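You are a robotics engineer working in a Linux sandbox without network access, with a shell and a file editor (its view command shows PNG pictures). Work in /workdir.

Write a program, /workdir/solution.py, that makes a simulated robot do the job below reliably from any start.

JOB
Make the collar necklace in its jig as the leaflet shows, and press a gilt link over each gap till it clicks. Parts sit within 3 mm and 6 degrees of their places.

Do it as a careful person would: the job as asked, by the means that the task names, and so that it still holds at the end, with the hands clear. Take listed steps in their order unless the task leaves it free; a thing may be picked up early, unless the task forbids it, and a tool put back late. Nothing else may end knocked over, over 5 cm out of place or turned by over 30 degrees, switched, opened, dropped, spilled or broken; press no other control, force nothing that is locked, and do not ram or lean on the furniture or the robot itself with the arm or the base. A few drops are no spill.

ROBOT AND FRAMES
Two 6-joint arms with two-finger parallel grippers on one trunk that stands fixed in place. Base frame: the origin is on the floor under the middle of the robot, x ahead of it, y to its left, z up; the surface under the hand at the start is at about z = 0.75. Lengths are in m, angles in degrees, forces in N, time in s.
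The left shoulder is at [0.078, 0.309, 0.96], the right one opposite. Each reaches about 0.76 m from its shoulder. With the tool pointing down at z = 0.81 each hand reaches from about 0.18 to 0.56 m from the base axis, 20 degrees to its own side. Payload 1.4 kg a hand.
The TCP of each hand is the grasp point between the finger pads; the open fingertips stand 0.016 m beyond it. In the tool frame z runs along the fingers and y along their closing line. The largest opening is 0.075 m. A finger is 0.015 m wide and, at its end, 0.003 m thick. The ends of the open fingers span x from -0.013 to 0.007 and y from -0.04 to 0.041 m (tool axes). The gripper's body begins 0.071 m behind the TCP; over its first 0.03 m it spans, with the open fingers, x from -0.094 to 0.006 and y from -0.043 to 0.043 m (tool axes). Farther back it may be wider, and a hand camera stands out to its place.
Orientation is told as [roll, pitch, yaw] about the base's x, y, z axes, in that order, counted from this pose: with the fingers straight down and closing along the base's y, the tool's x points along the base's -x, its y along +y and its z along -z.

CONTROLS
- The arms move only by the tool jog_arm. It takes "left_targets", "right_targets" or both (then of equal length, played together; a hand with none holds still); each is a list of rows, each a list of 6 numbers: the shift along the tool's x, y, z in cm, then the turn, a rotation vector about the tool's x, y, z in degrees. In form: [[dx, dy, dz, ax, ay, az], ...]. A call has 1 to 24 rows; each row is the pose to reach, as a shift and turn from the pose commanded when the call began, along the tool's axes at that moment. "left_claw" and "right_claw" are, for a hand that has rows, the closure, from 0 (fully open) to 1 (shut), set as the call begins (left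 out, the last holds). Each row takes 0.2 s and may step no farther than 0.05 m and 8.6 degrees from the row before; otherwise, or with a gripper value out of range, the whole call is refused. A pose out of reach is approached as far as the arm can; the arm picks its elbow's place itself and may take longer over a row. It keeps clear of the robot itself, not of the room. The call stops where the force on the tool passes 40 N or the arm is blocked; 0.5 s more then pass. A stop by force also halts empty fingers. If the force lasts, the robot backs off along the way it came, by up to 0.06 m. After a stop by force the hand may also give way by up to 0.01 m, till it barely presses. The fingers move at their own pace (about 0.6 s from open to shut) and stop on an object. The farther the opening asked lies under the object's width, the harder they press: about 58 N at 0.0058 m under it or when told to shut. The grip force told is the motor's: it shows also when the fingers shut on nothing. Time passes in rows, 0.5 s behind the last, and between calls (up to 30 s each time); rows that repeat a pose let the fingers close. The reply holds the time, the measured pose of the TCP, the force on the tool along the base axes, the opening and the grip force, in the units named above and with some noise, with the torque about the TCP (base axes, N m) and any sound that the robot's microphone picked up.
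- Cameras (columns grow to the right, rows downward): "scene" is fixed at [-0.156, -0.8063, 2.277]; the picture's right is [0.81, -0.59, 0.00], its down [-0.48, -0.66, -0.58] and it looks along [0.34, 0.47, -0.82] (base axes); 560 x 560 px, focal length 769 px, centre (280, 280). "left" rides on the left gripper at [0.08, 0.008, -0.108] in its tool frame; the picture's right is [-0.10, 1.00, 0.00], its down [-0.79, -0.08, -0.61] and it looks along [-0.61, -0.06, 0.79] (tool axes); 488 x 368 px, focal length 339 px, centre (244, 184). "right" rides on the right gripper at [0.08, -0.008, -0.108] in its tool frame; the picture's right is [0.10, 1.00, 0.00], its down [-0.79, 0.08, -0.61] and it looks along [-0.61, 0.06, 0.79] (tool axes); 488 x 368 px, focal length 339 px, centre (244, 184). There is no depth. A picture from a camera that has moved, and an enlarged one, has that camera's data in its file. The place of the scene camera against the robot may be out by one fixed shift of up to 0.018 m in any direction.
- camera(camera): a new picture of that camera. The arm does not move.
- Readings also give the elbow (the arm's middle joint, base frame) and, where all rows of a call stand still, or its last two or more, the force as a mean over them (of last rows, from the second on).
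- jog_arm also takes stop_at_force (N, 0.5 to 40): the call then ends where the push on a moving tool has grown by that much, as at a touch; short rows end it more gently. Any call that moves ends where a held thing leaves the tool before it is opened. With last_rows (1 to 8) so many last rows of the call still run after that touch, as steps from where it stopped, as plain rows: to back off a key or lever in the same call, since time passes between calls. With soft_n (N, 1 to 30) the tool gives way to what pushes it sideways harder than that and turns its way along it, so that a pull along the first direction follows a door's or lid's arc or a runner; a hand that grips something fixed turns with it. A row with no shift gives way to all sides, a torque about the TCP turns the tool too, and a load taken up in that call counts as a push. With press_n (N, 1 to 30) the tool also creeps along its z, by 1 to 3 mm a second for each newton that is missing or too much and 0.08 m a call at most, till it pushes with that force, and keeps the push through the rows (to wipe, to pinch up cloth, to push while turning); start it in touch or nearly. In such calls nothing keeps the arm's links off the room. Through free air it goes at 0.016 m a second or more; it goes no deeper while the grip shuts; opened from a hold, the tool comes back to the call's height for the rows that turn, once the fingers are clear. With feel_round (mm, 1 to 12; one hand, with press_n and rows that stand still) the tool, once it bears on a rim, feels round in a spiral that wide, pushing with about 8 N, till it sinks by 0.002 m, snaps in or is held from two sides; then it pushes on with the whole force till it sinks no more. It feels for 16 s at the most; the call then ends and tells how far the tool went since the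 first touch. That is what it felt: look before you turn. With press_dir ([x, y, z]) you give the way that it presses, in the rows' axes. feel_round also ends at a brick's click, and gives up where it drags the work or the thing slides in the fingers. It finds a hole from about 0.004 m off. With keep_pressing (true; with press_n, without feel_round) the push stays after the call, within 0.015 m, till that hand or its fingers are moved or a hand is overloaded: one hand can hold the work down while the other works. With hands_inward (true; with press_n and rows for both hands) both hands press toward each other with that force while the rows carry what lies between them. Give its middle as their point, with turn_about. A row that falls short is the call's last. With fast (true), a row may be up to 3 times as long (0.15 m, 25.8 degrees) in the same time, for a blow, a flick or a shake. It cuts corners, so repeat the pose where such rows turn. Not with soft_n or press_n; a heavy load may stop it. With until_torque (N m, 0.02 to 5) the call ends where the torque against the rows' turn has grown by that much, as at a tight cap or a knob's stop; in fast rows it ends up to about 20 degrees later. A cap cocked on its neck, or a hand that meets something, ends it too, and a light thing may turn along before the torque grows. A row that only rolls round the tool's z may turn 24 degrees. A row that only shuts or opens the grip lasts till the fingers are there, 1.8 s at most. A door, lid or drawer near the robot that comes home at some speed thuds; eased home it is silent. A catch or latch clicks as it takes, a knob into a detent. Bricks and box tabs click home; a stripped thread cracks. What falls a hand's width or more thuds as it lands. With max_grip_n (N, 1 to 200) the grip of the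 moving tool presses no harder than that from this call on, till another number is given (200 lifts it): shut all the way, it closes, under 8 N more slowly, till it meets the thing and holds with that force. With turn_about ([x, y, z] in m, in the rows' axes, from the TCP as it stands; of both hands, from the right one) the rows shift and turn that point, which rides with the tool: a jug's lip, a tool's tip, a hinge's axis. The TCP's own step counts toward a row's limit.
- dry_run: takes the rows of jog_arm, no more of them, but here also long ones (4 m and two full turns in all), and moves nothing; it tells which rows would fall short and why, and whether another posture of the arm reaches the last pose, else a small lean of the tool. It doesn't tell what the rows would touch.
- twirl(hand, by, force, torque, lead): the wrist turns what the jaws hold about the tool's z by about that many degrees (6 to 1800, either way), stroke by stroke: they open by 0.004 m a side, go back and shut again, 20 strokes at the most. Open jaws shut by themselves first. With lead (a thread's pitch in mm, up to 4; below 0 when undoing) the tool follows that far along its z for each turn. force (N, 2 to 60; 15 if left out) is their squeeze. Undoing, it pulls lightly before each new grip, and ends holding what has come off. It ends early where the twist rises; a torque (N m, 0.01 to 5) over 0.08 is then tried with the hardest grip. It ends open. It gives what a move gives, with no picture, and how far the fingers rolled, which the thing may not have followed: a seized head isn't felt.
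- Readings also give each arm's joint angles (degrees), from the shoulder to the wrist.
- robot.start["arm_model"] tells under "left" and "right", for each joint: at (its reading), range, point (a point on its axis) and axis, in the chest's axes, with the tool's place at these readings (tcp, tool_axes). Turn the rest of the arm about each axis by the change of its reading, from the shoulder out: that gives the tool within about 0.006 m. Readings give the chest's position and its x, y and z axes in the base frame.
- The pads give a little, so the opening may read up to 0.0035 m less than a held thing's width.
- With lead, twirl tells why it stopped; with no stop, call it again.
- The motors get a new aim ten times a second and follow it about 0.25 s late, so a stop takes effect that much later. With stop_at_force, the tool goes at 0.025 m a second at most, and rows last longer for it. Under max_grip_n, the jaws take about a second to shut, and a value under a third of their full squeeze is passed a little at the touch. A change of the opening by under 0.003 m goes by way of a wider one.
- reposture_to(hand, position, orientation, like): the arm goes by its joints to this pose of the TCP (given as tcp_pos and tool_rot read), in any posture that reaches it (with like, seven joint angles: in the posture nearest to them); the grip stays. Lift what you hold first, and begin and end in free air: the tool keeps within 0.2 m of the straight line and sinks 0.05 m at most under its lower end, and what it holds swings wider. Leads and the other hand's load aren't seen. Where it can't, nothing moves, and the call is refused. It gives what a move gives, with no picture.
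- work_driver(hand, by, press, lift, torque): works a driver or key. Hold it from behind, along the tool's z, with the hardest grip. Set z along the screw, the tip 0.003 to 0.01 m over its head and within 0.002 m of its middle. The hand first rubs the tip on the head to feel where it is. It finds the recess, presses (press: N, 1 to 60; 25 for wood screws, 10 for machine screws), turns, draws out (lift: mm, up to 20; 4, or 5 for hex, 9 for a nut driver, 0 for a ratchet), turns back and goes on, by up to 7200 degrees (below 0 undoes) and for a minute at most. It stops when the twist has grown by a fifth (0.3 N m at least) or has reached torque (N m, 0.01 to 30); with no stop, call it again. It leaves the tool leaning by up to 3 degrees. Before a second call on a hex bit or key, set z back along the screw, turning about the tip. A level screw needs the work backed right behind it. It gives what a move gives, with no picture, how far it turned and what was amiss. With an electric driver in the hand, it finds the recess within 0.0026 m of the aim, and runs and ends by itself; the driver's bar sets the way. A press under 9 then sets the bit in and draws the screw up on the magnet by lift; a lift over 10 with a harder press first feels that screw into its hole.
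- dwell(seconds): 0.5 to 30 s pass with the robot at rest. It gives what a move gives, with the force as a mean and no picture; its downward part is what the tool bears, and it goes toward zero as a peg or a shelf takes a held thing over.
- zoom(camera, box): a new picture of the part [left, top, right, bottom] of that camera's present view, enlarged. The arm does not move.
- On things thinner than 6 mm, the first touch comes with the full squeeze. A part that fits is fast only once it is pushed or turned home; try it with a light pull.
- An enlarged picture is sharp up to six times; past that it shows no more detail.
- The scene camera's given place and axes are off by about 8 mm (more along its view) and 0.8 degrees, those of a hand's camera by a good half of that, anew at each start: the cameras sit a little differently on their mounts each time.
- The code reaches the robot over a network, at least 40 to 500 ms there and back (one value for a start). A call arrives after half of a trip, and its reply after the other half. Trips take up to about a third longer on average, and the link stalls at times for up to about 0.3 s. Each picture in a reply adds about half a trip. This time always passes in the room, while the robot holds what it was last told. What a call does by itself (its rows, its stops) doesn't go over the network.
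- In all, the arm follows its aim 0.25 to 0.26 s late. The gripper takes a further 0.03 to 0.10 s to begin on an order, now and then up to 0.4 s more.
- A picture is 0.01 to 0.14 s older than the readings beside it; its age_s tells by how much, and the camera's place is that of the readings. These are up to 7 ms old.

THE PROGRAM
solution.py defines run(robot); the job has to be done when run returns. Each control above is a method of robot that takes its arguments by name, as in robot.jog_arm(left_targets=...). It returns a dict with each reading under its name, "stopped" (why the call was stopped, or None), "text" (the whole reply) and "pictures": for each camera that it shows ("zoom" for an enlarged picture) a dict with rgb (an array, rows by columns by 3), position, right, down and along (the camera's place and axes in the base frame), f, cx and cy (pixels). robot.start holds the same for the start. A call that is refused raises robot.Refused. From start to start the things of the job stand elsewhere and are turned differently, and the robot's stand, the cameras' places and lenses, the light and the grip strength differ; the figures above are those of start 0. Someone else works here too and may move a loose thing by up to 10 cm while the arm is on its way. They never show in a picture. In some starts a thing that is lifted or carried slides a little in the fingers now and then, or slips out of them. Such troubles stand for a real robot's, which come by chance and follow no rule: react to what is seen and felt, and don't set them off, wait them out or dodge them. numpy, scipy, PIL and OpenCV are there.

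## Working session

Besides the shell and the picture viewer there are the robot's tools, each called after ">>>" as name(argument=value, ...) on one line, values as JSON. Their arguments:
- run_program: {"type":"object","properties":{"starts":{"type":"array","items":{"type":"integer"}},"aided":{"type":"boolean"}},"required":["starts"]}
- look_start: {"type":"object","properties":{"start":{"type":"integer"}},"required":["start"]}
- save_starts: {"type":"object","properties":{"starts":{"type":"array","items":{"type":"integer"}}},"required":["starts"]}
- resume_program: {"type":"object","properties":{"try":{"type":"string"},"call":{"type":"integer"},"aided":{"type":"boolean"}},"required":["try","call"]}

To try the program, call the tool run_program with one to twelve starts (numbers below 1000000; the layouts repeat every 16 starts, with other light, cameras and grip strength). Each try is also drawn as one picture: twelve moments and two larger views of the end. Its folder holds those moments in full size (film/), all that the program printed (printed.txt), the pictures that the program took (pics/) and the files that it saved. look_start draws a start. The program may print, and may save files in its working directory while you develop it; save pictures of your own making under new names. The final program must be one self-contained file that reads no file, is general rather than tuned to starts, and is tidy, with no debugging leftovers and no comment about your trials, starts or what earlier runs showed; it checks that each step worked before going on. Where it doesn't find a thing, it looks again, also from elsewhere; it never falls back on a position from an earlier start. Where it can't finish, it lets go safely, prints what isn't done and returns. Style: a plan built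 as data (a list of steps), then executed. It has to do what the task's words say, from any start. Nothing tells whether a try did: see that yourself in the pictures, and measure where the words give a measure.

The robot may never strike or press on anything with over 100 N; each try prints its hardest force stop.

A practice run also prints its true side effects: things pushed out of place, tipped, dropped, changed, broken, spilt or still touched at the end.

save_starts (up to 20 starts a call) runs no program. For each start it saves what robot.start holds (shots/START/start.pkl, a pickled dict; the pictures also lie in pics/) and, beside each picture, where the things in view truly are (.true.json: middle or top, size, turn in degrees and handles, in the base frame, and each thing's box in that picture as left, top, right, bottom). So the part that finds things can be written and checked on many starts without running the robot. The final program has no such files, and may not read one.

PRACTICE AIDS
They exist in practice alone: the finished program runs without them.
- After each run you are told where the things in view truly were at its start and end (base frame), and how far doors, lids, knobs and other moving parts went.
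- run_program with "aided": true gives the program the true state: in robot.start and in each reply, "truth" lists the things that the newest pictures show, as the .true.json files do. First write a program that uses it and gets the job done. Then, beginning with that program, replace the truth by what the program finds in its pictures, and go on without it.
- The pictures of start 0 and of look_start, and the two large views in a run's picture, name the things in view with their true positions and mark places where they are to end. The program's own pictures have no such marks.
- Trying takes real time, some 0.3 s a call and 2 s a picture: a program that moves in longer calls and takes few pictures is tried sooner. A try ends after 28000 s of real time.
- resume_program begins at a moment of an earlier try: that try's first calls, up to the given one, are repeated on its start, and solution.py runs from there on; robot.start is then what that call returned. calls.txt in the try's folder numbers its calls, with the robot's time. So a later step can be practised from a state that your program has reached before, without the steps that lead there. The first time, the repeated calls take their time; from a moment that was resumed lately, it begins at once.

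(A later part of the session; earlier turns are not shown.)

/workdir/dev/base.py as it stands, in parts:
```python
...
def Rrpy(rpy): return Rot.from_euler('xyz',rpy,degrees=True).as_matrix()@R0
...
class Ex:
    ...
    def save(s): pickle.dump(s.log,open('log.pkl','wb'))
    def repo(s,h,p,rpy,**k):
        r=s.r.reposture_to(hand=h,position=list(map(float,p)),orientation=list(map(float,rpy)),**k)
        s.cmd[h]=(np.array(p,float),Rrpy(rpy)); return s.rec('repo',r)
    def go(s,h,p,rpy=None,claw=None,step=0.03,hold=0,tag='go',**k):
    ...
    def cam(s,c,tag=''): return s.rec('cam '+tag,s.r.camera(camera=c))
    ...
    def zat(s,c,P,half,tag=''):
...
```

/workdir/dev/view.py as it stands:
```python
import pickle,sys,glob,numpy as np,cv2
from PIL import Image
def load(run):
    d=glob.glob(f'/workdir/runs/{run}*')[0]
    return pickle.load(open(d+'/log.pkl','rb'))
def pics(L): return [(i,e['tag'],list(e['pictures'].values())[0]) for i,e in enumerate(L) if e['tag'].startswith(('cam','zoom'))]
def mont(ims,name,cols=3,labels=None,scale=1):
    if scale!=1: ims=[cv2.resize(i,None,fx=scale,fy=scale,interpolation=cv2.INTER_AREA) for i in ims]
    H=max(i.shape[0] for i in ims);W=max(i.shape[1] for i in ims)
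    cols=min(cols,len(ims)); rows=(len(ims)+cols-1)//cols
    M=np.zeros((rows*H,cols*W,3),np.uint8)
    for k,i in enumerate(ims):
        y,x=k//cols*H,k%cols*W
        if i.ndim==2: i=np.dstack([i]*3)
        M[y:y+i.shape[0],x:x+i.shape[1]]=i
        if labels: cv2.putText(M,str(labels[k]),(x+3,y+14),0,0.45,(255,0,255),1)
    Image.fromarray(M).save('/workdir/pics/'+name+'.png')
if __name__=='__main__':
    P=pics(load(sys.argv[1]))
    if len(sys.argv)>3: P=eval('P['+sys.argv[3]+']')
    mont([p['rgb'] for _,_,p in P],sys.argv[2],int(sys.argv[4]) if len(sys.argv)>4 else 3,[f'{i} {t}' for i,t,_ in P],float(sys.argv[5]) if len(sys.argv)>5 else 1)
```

View /workdir/pics/a.png

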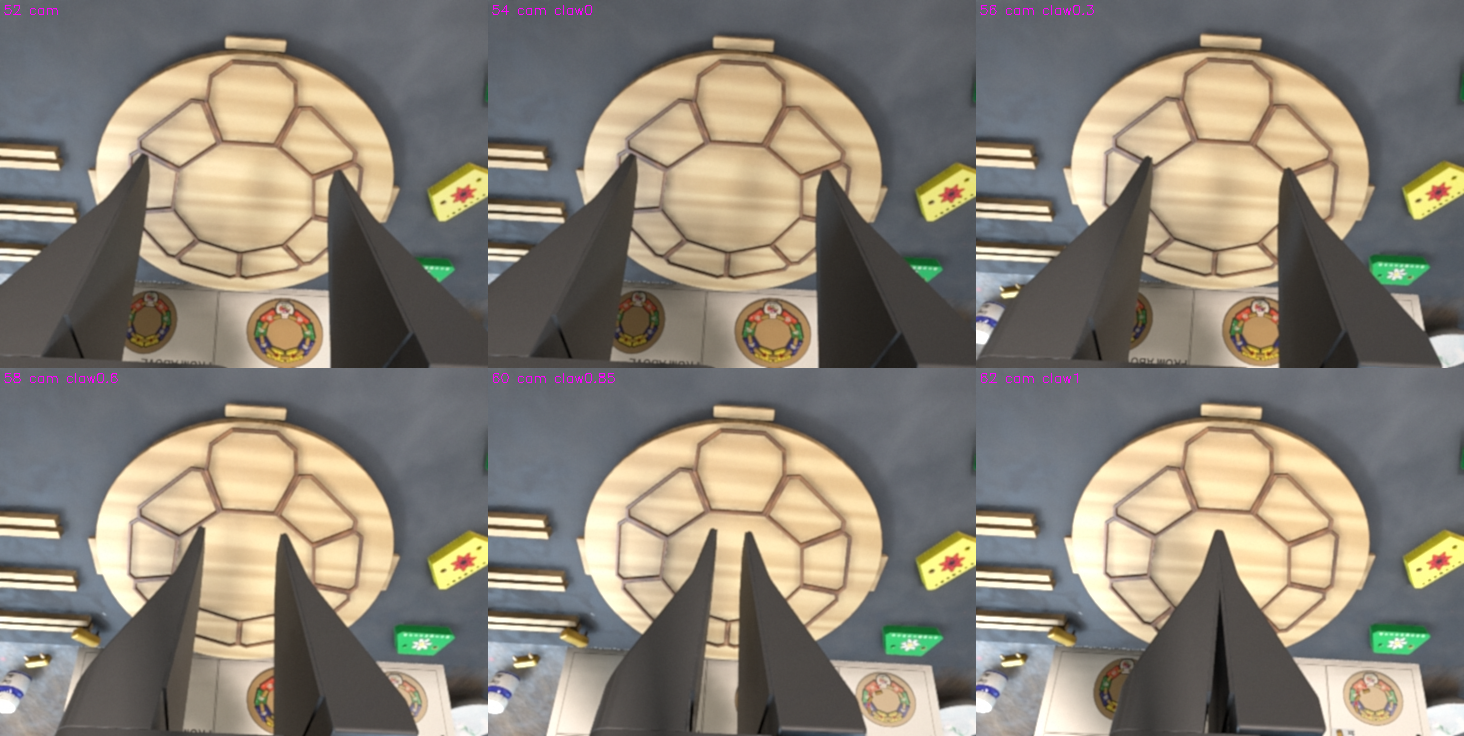

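View /workdir/pics/b.png

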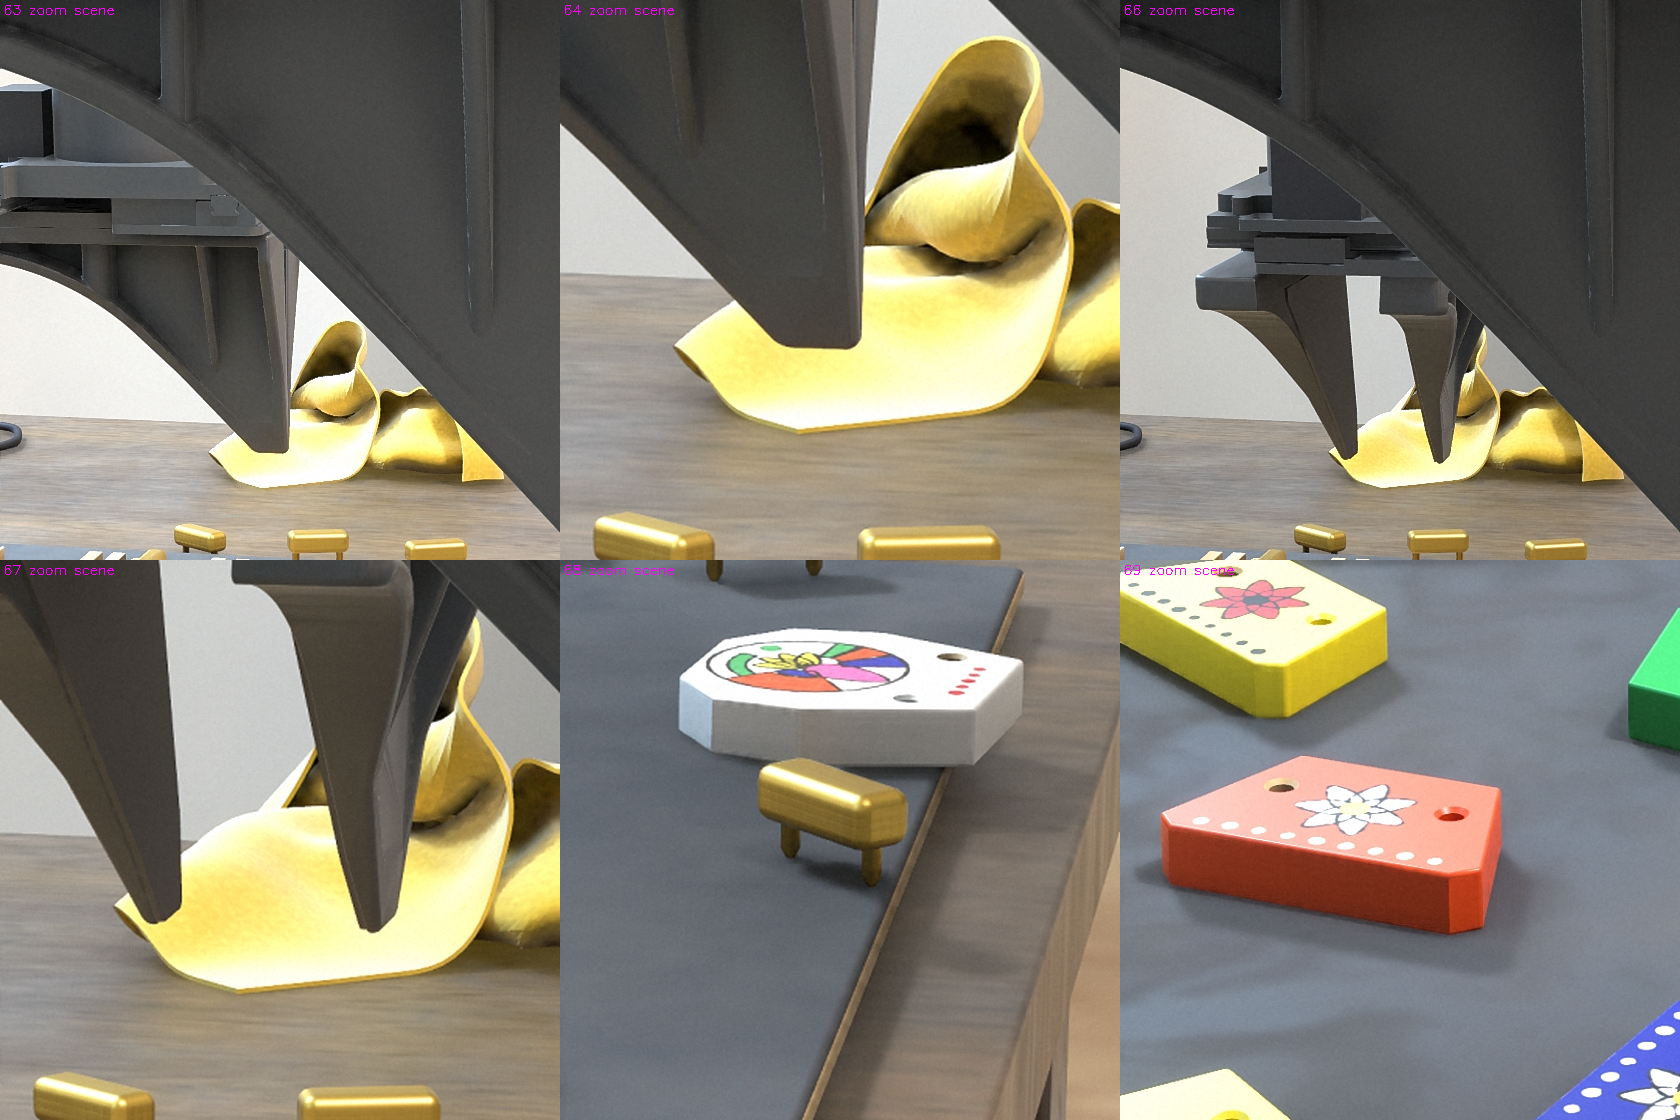

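```bash
cd /workdir/dev && cat > kin0.py <<'EOF'
import pickle,numpy as np
from base import *
for s in (0,5,9):
  d=pickle.load(open(f'/workdir/shots/{s}/start.pkl','rb'))
  for h in('left','right'):
    m=d['arm_model'][h]; P=np.array(m['point']);A=np.array(m['axis']);q=m['at'];T=np.array(m['tool_axes']);t=np.array(m['tcp'])
    n=A[1]; r=np.cross(n,[0,0,1])
    W=P[6]+A[6]*((P[5]-P[6])@A[6])
    f=lambda v:np.array([v@r,v@n,v[2]])
    ang=lambda v:np.degrees(np.arctan2(v@r,v[2]))
    print(h,f(P[1]-P[0]).round(4),[round(np.linalg.norm(v),4) for v in(P[3]-P[1],P[4]-P[3],W-P[4])],np.round([ang(P[3]-P[1])-q[1],ang(P[4]-P[3])-q[1]-q[3],(ang(W-P[4])-q[1]-q[3]-q[4])%360],2),(T@(t-W)).round(4),round((W-P[0])@n,4))
    c=d['pictures'][h]; R=Rrpy(d[h+'_tool_rot']); print('   cam',(T@(c['position']-d[h+'_tcp_pos'])).round(4),(T@c['right']).round(4),(T@c['along']).round(4))
EOF
python3 kin0.py
cat > e2.py <<'EOF'
def run(robot):
    e=Ex(robot); h='right'
    try:
        e.repo('left',[0.08,0.55,1.02],[0,0,80])
        e.repo(h,[0.08,-0.55,1.02],[0,0,-80])
        e.cam('scene')
        J=np.array([0.511,-0.05,0.77])
        e.zat('scene',J,75)
        for dx in(-.055,.055):
            for dy in (-.055,.055): e.zat('scene',J+[dx,dy,0],46)
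        e.zat('scene',[.421,-.253,.76],46)
        e.zat('scene',[.47,.127,.76],46)
        e.repo(h,[0.421,-0.253,0.83],[0,0,0])
        e.go(h,[0.42,-0.253,0.83],[0,25,0],hold=2); e.cam(h); e.zat(h,[.421,-.253,.769],90)
        e.go(h,[0.45,-0.356,0.84],[0,0,-10]); 
        e.go(h,[0.451,-0.356,0.80],[0,-30,-10],hold=2); e.cam(h); e.zat(h,[.451,-.356,.766],60)
        e.go(h,[0.451,-0.356,0.80],[0,0,-10],hold=2);  e.zat(h,[.451,-.356,.766],60)
        e.go(h,[0.451,-0.356,0.80],[0,15,-10],hold=2);  e.zat(h,[.451,-.356,.766],60)
        e.go(h,[0.451,-0.356,0.81],[0,0,80],hold=2);  e.zat(h,[.451,-.356,.766],60)
        e.go(h,[0.451,-0.356,0.81],[0,-30,80],hold=2);  e.zat(h,[.451,-.356,.766],60)
        e.go(h,[0.318,-0.21,0.84],[0,0,25]);
        e.go(h,[0.318,-0.21,0.80],[0,0,25],hold=2);  e.zat(h,[.318,-.21,.758],60)
        e.go(h,[0.318,-0.21,0.84],[0,0,25]);
        e.go(h,[0.541,-0.23,0.83],[0,-25,0]);
        e.go(h,[0.541,-0.23,0.80],[0,-25,0],hold=2); e.cam(h); e.zat(h,[.541,-.23,.768],60)
        e.go(h,[0.541,-0.23,0.84],[0,-25,0]);
        e.go(h,[0.43,-0.05,0.83],[0,0,0]);
        e.go(h,[0.43,-0.05,0.81],[0,0,0],hold=2); e.cam(h); e.zat(h,[.43,-.05,.77],100)
    finally: e.save()
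EOF
cat base.py e2.py > ../solution.py
```

```text
left [ 0.02   -0.      0.0409] [np.float64(0.264), np.float64(0.2523), np.float64(0.0739)] [-1.000e-02 -1.375e+01  3.000e-02] [4.400e-02 1.000e-04 1.663e-01] -0.0
   cam [ 0.08    0.0082 -0.1088] [-9.680e-02  9.953e-01  1.000e-04] [-0.6092 -0.0594  0.7907]
right [ 0.02   -0.      0.0409] [np.float64(0.264), np.float64(0.2522), np.float64(0.074)] [ 1.0000e-02 -1.3770e+01  3.5997e+02] [ 4.400e-02 -1.000e-04  1.663e-01] 0.0
   cam [ 0.0798 -0.0079 -0.1083] [ 0.0982  0.9952 -0.    ] [-0.6092  0.0602  0.7908]
left [ 0.02   -0.      0.0409] [np.float64(0.264), np.float64(0.2522), np.float64(0.074)] [  0.   -13.77   0.  ] [0.044  0.     0.1663] -0.0
   cam [ 0.0798  0.0078 -0.1085] [-0.0978  0.9952  0.0021] [-0.6088 -0.0614  0.791 ]
right [0.02   0.     0.0409] [np.float64(0.264), np.float64(0.2522), np.float64(0.074)] [ 1.0000e-02 -1.3740e+01  3.5998e+02] [ 0.044  -0.      0.1662] 0.0
   cam [ 0.0799 -0.0077 -0.1079] [0.0971 0.9952 0.0021] [-0.6088  0.0578  0.7912]
left [ 0.02   -0.      0.0409] [np.float64(0.264), np.float64(0.2522), np.float64(0.0739)] [ 0.000e+00 -1.374e+01  1.000e-02] [ 0.044  -0.      0.1663] -0.0
   cam [ 0.0797  0.0081 -0.1084] [-0.0983  0.9951  0.002 ] [-0.6097 -0.0618  0.7902]
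right [0.02   0.     0.0409] [np.float64(0.264), np.float64(0.2522), np.float64(0.074)] [-1.0000e-02 -1.3770e+01  3.5995e+02] [ 0.0441 -0.      0.1663] 0.0
   cam [ 0.0797 -0.0082 -0.1079] [0.0968 0.9954 0.0021] [-0.6098  0.0576  0.7905]
```

>>> run_program(starts=[14], aided=true)

```text
start 14: the program ran to its end; ended at 36 s after 39 calls; force stops 0; side effects: none; picture: runs/005_start14/film.png
truly, at the start (base frame, m): centre plaque middle [0.421, -0.253, 0.763], turned 99.0 degrees; painted plaque middle [0.422, 0.128, 0.763], turned 129.0 degrees; painted plaque middle [0.597, 0.14, 0.763], turned 90.0 degrees; painted plaque middle [0.477, 0.339, 0.755], turned -2.0 degrees; painted plaque middle [0.524, 0.126, 0.763], turned 15.0 degrees; painted plaque middle [0.393, 0.247, 0.763], turned 88.0 degrees; painted plaque middle [0.331, 0.094, 0.762], turned 92.0 degrees; painted plaque middle [0.341, 0.292, 0.763], turned -89.0 degrees; painted plaque middle [0.628, 0.231, 0.763], turned -3.0 degrees; gilt link middle [0.687, -0.286, 0.758], turned -136.0 degrees; gilt link middle [0.608, -0.206, 0.768], turned -23.0 degrees; gilt link middle [0.638, -0.404, 0.766], turned 59.0 degrees; gilt link middle [0.541, -0.23, 0.768], turned -70.0 degrees; gilt link middle [0.451, -0.356, 0.766], turned 60.0 degrees; gilt link middle [0.318, -0.21, 0.758], turned -135.0 degrees; gilt link middle [0.566, -0.377, 0.766], turned -175.0 degrees
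truly, at the end (base frame, m): centre plaque middle [0.421, -0.253, 0.763], turned 99.0 degrees; painted plaque middle [0.422, 0.128, 0.763], turned 129.0 degrees; painted plaque middle [0.597, 0.14, 0.763], turned 90.0 degrees; painted plaque middle [0.477, 0.339, 0.755], turned -2.0 degrees; painted plaque middle [0.524, 0.126, 0.763], turned 15.0 degrees; painted plaque middle [0.393, 0.247, 0.763], turned 88.0 degrees; painted plaque middle [0.331, 0.094, 0.762], turned 92.0 degrees; painted plaque middle [0.341, 0.292, 0.763], turned -89.0 degrees; painted plaque middle [0.628, 0.231, 0.763], turned -3.0 degrees; gilt link middle [0.687, -0.286, 0.758], turned -136.0 degrees; gilt link middle [0.608, -0.206, 0.768], turned -23.0 degrees; gilt link middle [0.638, -0.404, 0.766], turned 59.0 degrees; gilt link middle [0.541, -0.23, 0.768], turned -70.0 degrees; gilt link middle [0.444, -0.325, 0.764], turned 44.0 degrees; gilt link middle [0.318, -0.21, 0.758], turned -135.0 degrees; gilt link middle [0.566, -0.377, 0.766], turned -175.0 degrees
```

```bash
cd /workdir; python3 dev/view.py 005 a 8:14; python3 dev/view.py 005 b 14:21 4 0.8
```

```text
(no output)
```

View /workdir/pics/a.png

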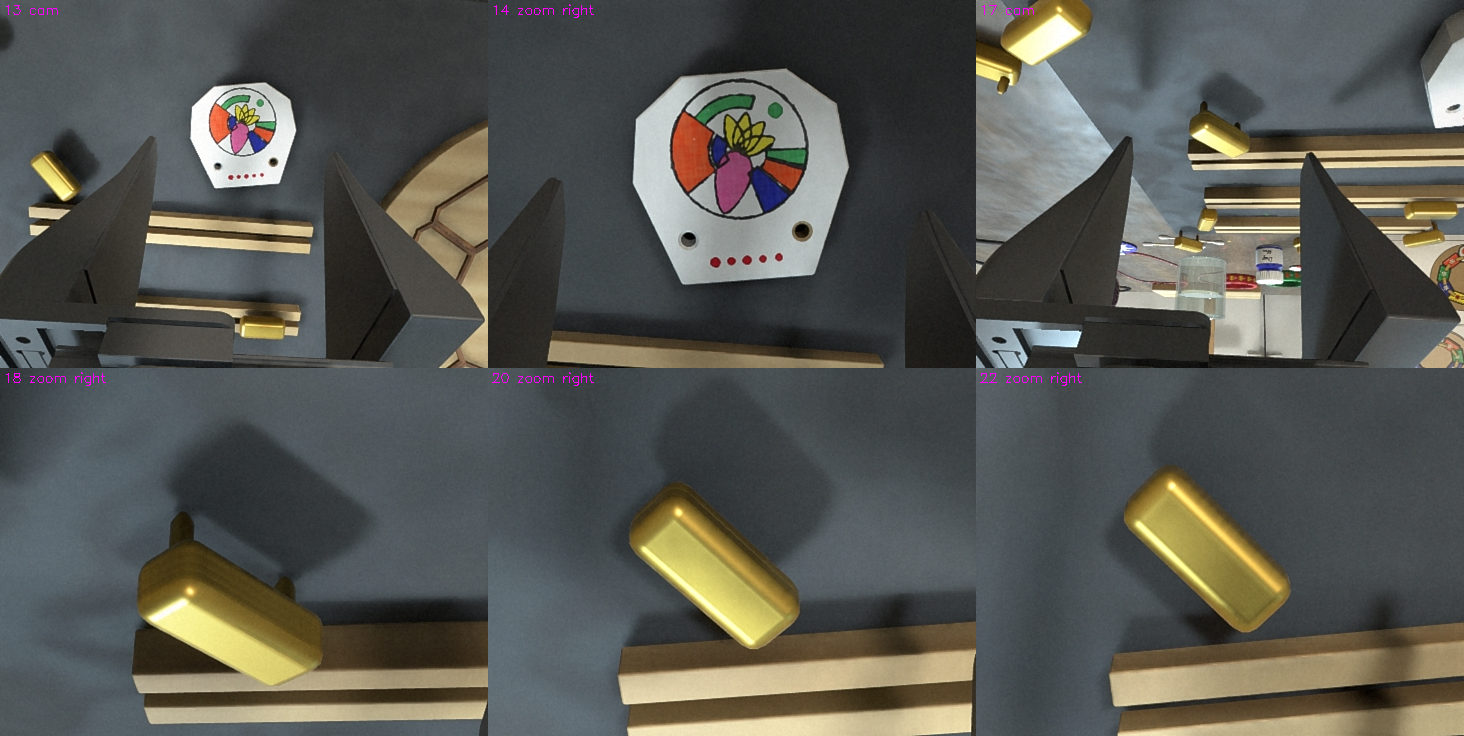

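View /workdir/pics/b.png

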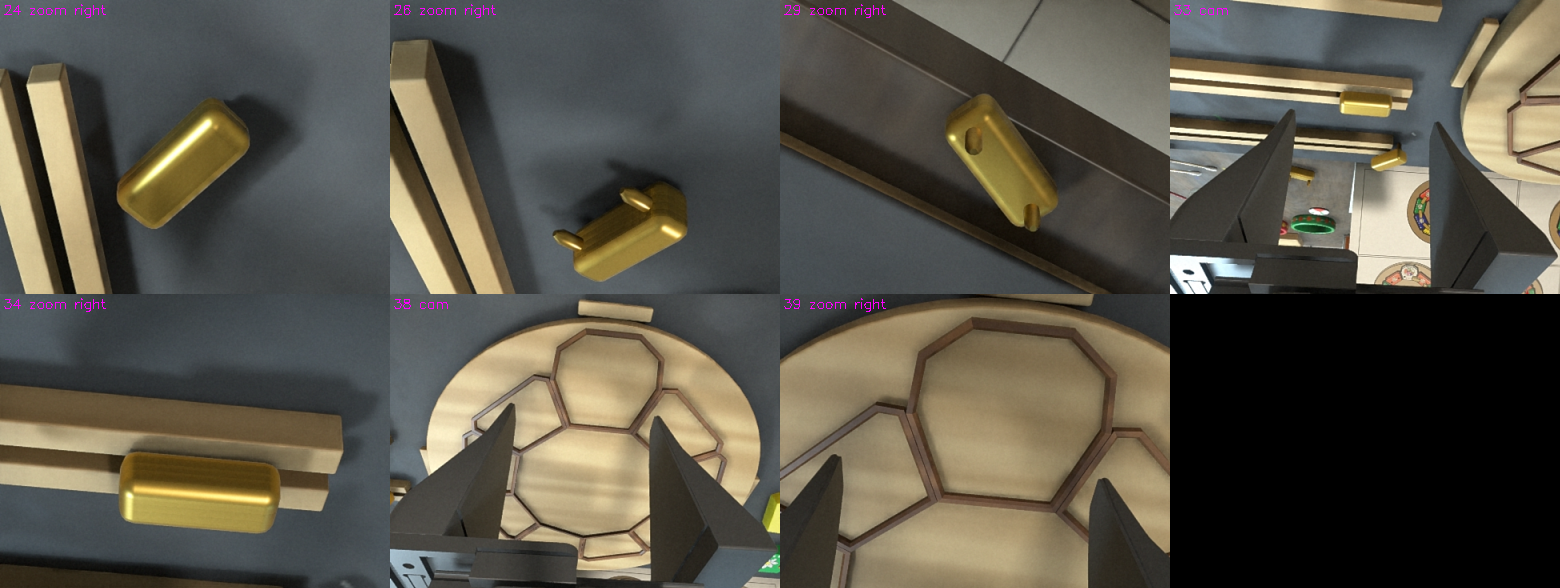

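```bash
cd /workdir/dev; python3 -c "
from view import *
L=load('005')
for i,e in enumerate(L):
    if e['tag'] in('go','repo'): print(i,e['clock'],e['right_tcp_pos'],e['right_tool_rot'],e['right_joint angles'],e['stopped'],[l for l in e['text'].split('\n') if not l.startswith(('left','right_','chest','clock'))])
"; python3 view.py 005 a 1:7
```

```text
1 1.5 [0.3086, -0.2457, 0.9751] [0.5, -0.1, 0.0] [10.2, 5.3, 0.0, 100.1, 74.4, 89.6, 10.2] None []
2 3.4 [0.0799, -0.5506, 1.0172] [0.1, 0.5, -80.0] [-84.6, 5.9, 0.0, 89.9, 84.6, 90.0, -4.6] None []
11 7.0 [0.4238, -0.2501, 0.8326] [0.4, -0.8, 0.3] [6.9, 36.1, 0.0, 90.9, 52.1, 89.7, 6.6] None []
12 8.9 [0.4276, -0.2519, 0.8237] [0.1, 21.3, 0.1] [5.8, 61.5, 0.0, 54.7, 85.0, 87.8, 5.4] None ["right joints allow a turn about the tool's z of: [110.0, -120.0]"]
15 10.8 [0.4472, -0.3567, 0.8372] [0.2, -0.3, -10.3] [-8.6, 41.5, 0.0, 80.8, 57.4, 89.8, 1.8] None ["right joints allow a turn about the tool's z of: [120.0, -120.0]"]
16 12.6 [0.4485, -0.3562, 0.7974] [0.3, -30.3, -10.1] [-8.2, 24.0, 0.0, 123.5, 2.2, 90.7, 1.7] None ["right joints allow a turn about the tool's z of: [120.0, -120.0]"]
19 14.9 [0.4492, -0.357, 0.8006] [0.0, -1.0, -10.0] [-8.5, 44.4, 0.0, 84.5, 50.1, 90.0, 1.5] None ["right joints allow a turn about the tool's z of: [120.0, -120.0]"]
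21 16.5 [0.4498, -0.3563, 0.8] [0.0, 13.8, -9.9] [-8.5, 60.8, 0.0, 58.1, 74.9, 89.7, 1.4] None ["right joints allow a turn about the tool's z of: [120.0, -120.0]"]
23 20.2 [0.4482, -0.3572, 0.807] [-0.2, 0.2, 79.8] [-1.9, 36.4, 0.0, 97.1, 46.3, 90.2, -81.7] None ["right joints allow a turn about the tool's z of: [210.0, -30.0]"]
25 22.4 [0.4502, -0.3565, 0.8109] [-1.3, -29.8, 80.7] [-14.7, 35.8, 0.0, 97.2, 48.6, 60.2, -95.5] None ["right joints allow a turn about the tool's z of: [220.0, -20.0]"]
27 24.8 [0.3141, -0.2109, 0.8359] [-0.1, -0.7, 25.0] [20.1, 17.0, 0.0, 119.3, 42.9, 90.1, -4.9] None ["right joints allow a turn about the tool's z of: [130.0, -120.0]"]
28 26.3 [0.3164, -0.2099, 0.7979] [-0.1, -1.0, 25.1] [20.2, 22.4, 0.0, 122.2, 34.3, 90.0, -4.9] None ["right joints allow a turn about the tool's z of: [130.0, -120.0]"]
30 27.5 [0.3156, -0.2108, 0.8353] [-0.1, -0.6, 25.0] [20.1, 17.5, 0.0, 118.8, 43.1, 90.0, -5.0] None ["right joints allow a turn about the tool's z of: [130.0, -120.0]"]
31 29.8 [0.5386, -0.2286, 0.8316] [0.2, -25.5, 0.3] [9.0, 39.4, 0.0, 86.9, 28.4, 93.6, 7.9] None ["right joints allow a turn about the tool's z of: [110.0, -130.0]"]
32 31.0 [0.5397, -0.2282, 0.8029] [0.2, -25.8, 0.1] [9.0, 42.2, 0.0, 89.2, 23.1, 93.7, 8.1] None ["right joints allow a turn about the tool's z of: [110.0, -130.0]"]
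35 32.5 [0.5374, -0.2283, 0.8363] [0.1, -25.2, 0.1] [9.1, 39.0, 0.0, 86.2, 29.8, 93.7, 8.1] None ["right joints allow a turn about the tool's z of: [110.0, -130.0]"]
36 34.8 [0.4283, -0.0514, 0.8303] [0.1, -1.2, 0.2] [31.3, 52.5, 0.0, 62.5, 63.8, 90.5, 31.1] None ["right joints allow a turn about the tool's z of: [80.0, -150.0]"]
37 36.0 [0.4294, -0.0514, 0.8115] [0.0, -1.2, 0.2] [31.2, 54.1, 0.0, 64.0, 60.9, 90.6, 31.1] None ["right joints allow a turn about the tool's z of: [80.0, -150.0]"]
```

View /workdir/pics/a.png

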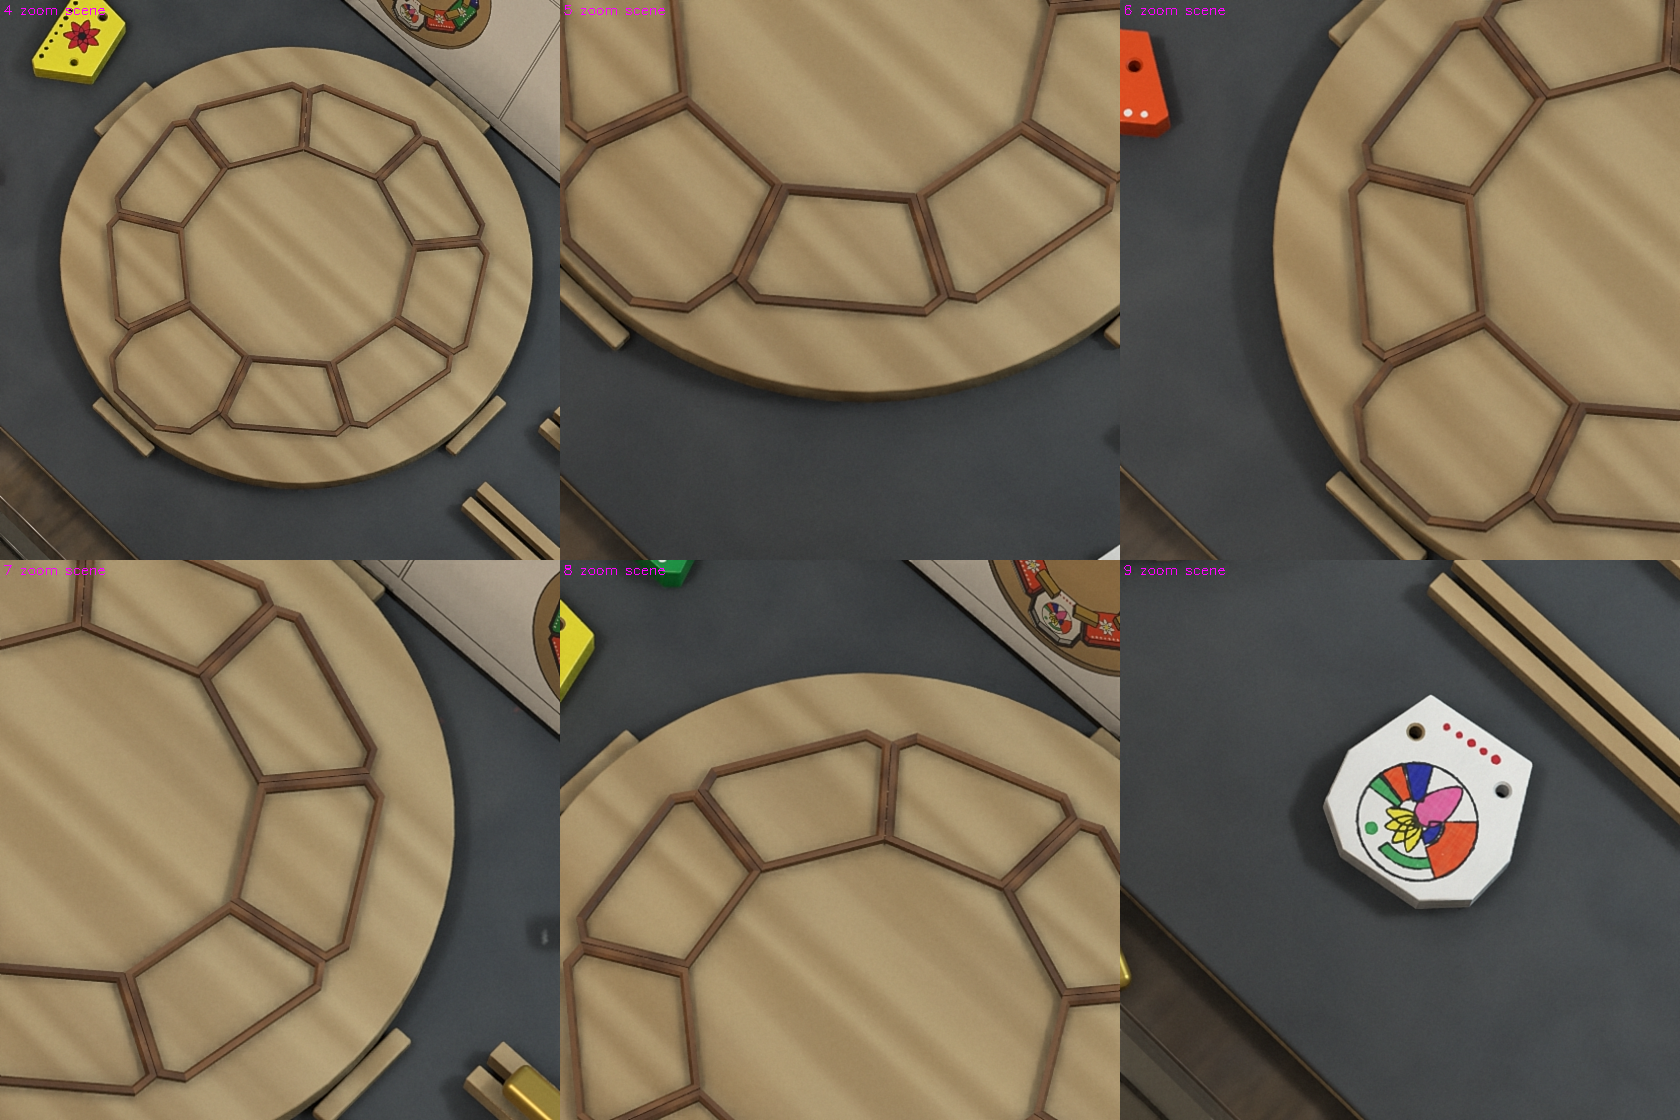

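```bash
cd /workdir/dev; cat > g1.py <<'EOF'
from view import *
def proj(p,X):
    v=(X-p['position'])@np.array([p['right'],p['down'],p['along']]).T
    return v[...,:2]/v[...,2:]*p['f']+[p['cx']-.5,p['cy']-.5]
def rect(p,c,half,res,yaw=0):
    n=int(2*half/res); g=(np.arange(n)-n/2)*res
    a,b=np.meshgrid(g,-g); ca,sa=np.cos(np.radians(yaw)),np.sin(np.radians(yaw))
    X=np.stack([c[0]+ca*a-sa*b,c[1]+sa*a+ca*b,a*0+c[2]],-1)
    u=proj(p,X).astype(np.float32)
    im=cv2.remap(p['rgb'],u[...,0],u[...,1],cv2.INTER_CUBIC)
    for k in range(-int(half*100),int(half*100)+1):
        for j in range(-int(half*100),int(half*100)+1):
            cv2.drawMarker(im,(int(n/2+k*.01/res),int(n/2+j*.01/res)),(0,255,255) if k or j else (255,0,0),0,7)
    return im
if __name__=='__main__':
    L=load('005'); P={i:p for i,_,p in pics(L)}
    mont([rect(P[9],[.421,-.253,.769],.04,.000125,99),rect(P[10],[.422,.128,.769],.04,.000125,129),rect(P[6],[.421,-.05,.770],.04,.000125,-90),rect(P[8],[.511+.075*np.cos(.349),-.05+.075*np.sin(.349),.770],.04,.000125,110)],'a',2)
EOF
python3 g1.py
```

```text
(no output)
```

View /workdir/pics/a.png

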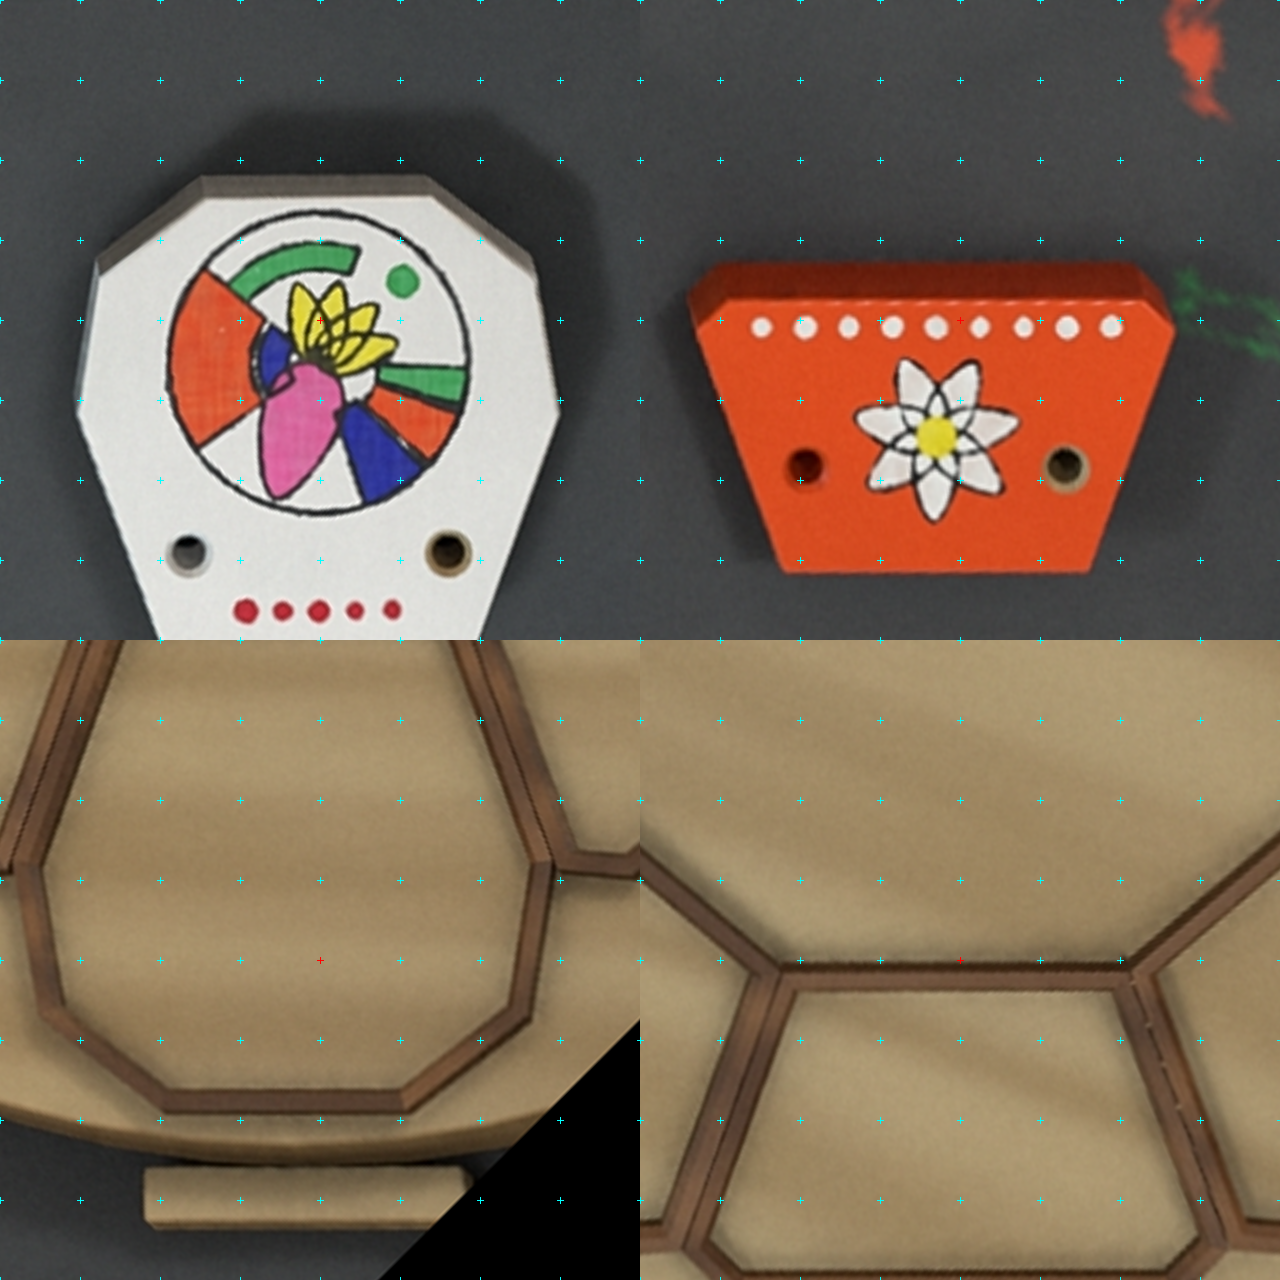

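```bash
cd /workdir/dev; cat > kin.py <<'EOF'
import numpy as np
from scipy.spatial.transform import Rotation as Rot
BASE={'left':np.array([.06,.3,.96]),'right':np.array([.06,-.3,.96])}
LIM=np.radians([[-140,140],[-88,118],[2,175],[-88,88],[-88,88],[-118,118]])
L1,L2,L3,BEND=.264,.25224,.07395,np.radians(13.76)
TOOL=np.array([.044,0,.1663])
def ry(a): c,s=np.cos(a),np.sin(a); return np.array([[c,0,s],[0,1,0],[-s,0,c]])
def rz(a): c,s=np.cos(a),np.sin(a); return np.array([[c,-s,0],[s,c,0],[0,0,1]])
def rx(a): c,s=np.cos(a),np.sin(a); return np.array([[1,0,0],[0,c,-s],[0,s,c]])
def fk(h,q,full=False):
    P=[BASE[h]];A=[np.array([0,0,1.])]
    R=rz(q[0]); p=BASE[h]+R[:,0]*.02; P.append(p);A.append(R[:,1])
    R=R@ry(q[1]); p=p+R[:,2]*L1; P.append(p);A.append(R[:,1])
    R=R@ry(q[2]); p=p+(R@ry(-BEND))[:,2]*L2; P.append(p);A.append(R[:,1])
    R=R@ry(q[3]); p=p+R[:,2]*L3; P.append(p);A.append(R[:,0])
    R=R@rx(q[4]); P.append(p);A.append(R[:,2])
    R=R@rz(q[5]); p=p+R@TOOL
    return (p,R,np.array(P),np.array(A)) if full else (p,R)
def ik(h,p,R):
    w=p-R@TOOL-BASE[h]; q0=np.arctan2(w[1],w[0]); M=rz(-q0)@R
    z=M[:,2]; s=np.arctan2(z[0],z[2])%(2*np.pi); q4=-np.arcsin(z[1])
    N=rx(-q4)@ry(-s)@M; q5=np.arctan2(N[1,0],N[0,0])
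    r=np.hypot(w[0],w[1])-.02-L3*np.sin(s); zz=w[2]-L3*np.cos(s)
    c=(r*r+zz*zz-L1*L1-L2*L2)/(2*L1*L2)
    if abs(c)>1: return None
    e=np.arccos(c); q1=np.arctan2(r,zz)-np.arctan2(L2*np.sin(e),L1+L2*c)
    return np.array([q0,q1,e+BEND,s-q1-e-BEND,q4,q5])
EOF
python3 -c "
from view import *;from kin import *;from base import *
L=load('005')
for i in (1,12,25,36):
  for h in('left','right'):
    e=L[i]; print(np.degrees(ik(h,np.array(e[h+'_tcp_pos']),Rrpy(e[h+'_tool_rot']))).round(1),e[h+'_joint angles'])
import pickle
S=[pickle.load(open(f'/workdir/shots/{s}/start.pkl','rb')) for s in range(16)]
mont([s['pictures']['right']['rgb'] for s in S],'a',4,list(range(16)),0.8)
"
cat > e3.py <<'EOF'
def run(robot):
    e=Ex(robot)
    rng=np.random.default_rng(1)
    try:
        J=None
        for t in robot.start['truth']:
            if t['name']=='centre plaque':
                J={335:[.461,0],258:[.361,-.1],421:[.511,-.05],210:[.361,-.05],356:[.511,-.05]}[round(t['centre'][0]*1000)]
        J=np.array(J+[.77])
        park={'left':([0.08,0.55,1.02],[0,0,80]),'right':([0.08,-0.55,1.02],[0,0,-80])}
        for h in park: e.repo(h,*park[h])
        e.cam('scene'); e.zat('scene',J,70)
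        for h in park:
            e.repo(h,J+[-.08,0,.2],[0,0,0])
            n=0
            while n<28:
                yaw=rng.uniform(-130,130); rpy=[rng.uniform(-10,10),rng.uniform(-30,30),yaw]
                R=Rrpy(rpy); al=R@np.array([-.61,0,.79]); d=rng.uniform(.05,.16)
                p=J+np.r_[rng.uniform(-.04,.04,2),0]-al*d
                if p[2]<.83: continue
                q=ik(h,p,R)
                if q is None or np.any(q<LIM[:,0]+.1) or np.any(q>LIM[:,1]-.1) or q[2]<.6: continue
                p0,Ra=e.cmd[h]; rv=Rot.from_matrix(Ra.T@R).as_rotvec()
                if np.linalg.norm(rv)>1.6: continue
                ok=True
                for t in np.linspace(0,1,8):
                    Rt=Ra@Rot.from_rotvec(rv*t).as_matrix(); pt=p0+(p-p0)*t
                    B=pt+np.array([[-.1,.07,-.07],[-.1,-.07,-.07],[.12,.03,-.1],[.12,-.03,-.1],[0,.05,0],[0,-.05,0],[-.044,0,-.25]])@Rt.T
                    if np.any(B[:,0]-J[0]-.135>(B[:,2]-.77)*.3): ok=False
                if not ok: continue
                e.go(h,p,rpy,claw=0.85,hold=2); e.cam(h,h); n+=1
                if n%7==0:
                    for k in range(2):
                        e.go(h,p+rng.uniform(-.006,.006,3),rpy,hold=1); e.cam(h,h+' small')
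            e.go(h,J+[-.08,0,.2],[0,0,0])
            e.repo(h,*park[h])
    finally: e.save()
EOF
cat base.py kin.py e3.py > ../solution.py
```

```text
[84.6  5.4 90.  84.4 -0.1  4.8] [-84.6, 5.4, 0.0, 90.0, 84.4, 90.1, -4.8]
[ 10.2   5.4 100.1  74.4  -0.5  10.2] [10.2, 5.3, 0.0, 100.1, 74.4, 89.6, 10.2]
[84.6  5.4 90.  84.5 -0.2  4.8] [-84.6, 5.4, 0.0, 90.0, 84.4, 90.1, -4.8]
[ 5.8 61.5 54.8 84.9 -2.2  5.4] [5.8, 61.5, 0.0, 54.7, 85.0, 87.8, 5.4]
[84.6  5.4 89.9 84.4 -0.1  4.7] [-84.7, 5.4, 0.0, 89.9, 84.4, 90.1, -4.8]
[-14.7  35.7  97.3  48.6 -29.8 -95.5] [-14.7, 35.8, 0.0, 97.2, 48.6, 60.2, -95.5]
[84.6  5.4 89.9 84.4 -0.1  4.7] [-84.6, 5.4, 0.0, 89.9, 84.4, 90.1, -4.8]
[31.3 52.5 62.4 63.9  0.5 31.1] [31.3, 52.5, 0.0, 62.5, 63.8, 90.5, 31.1]
```

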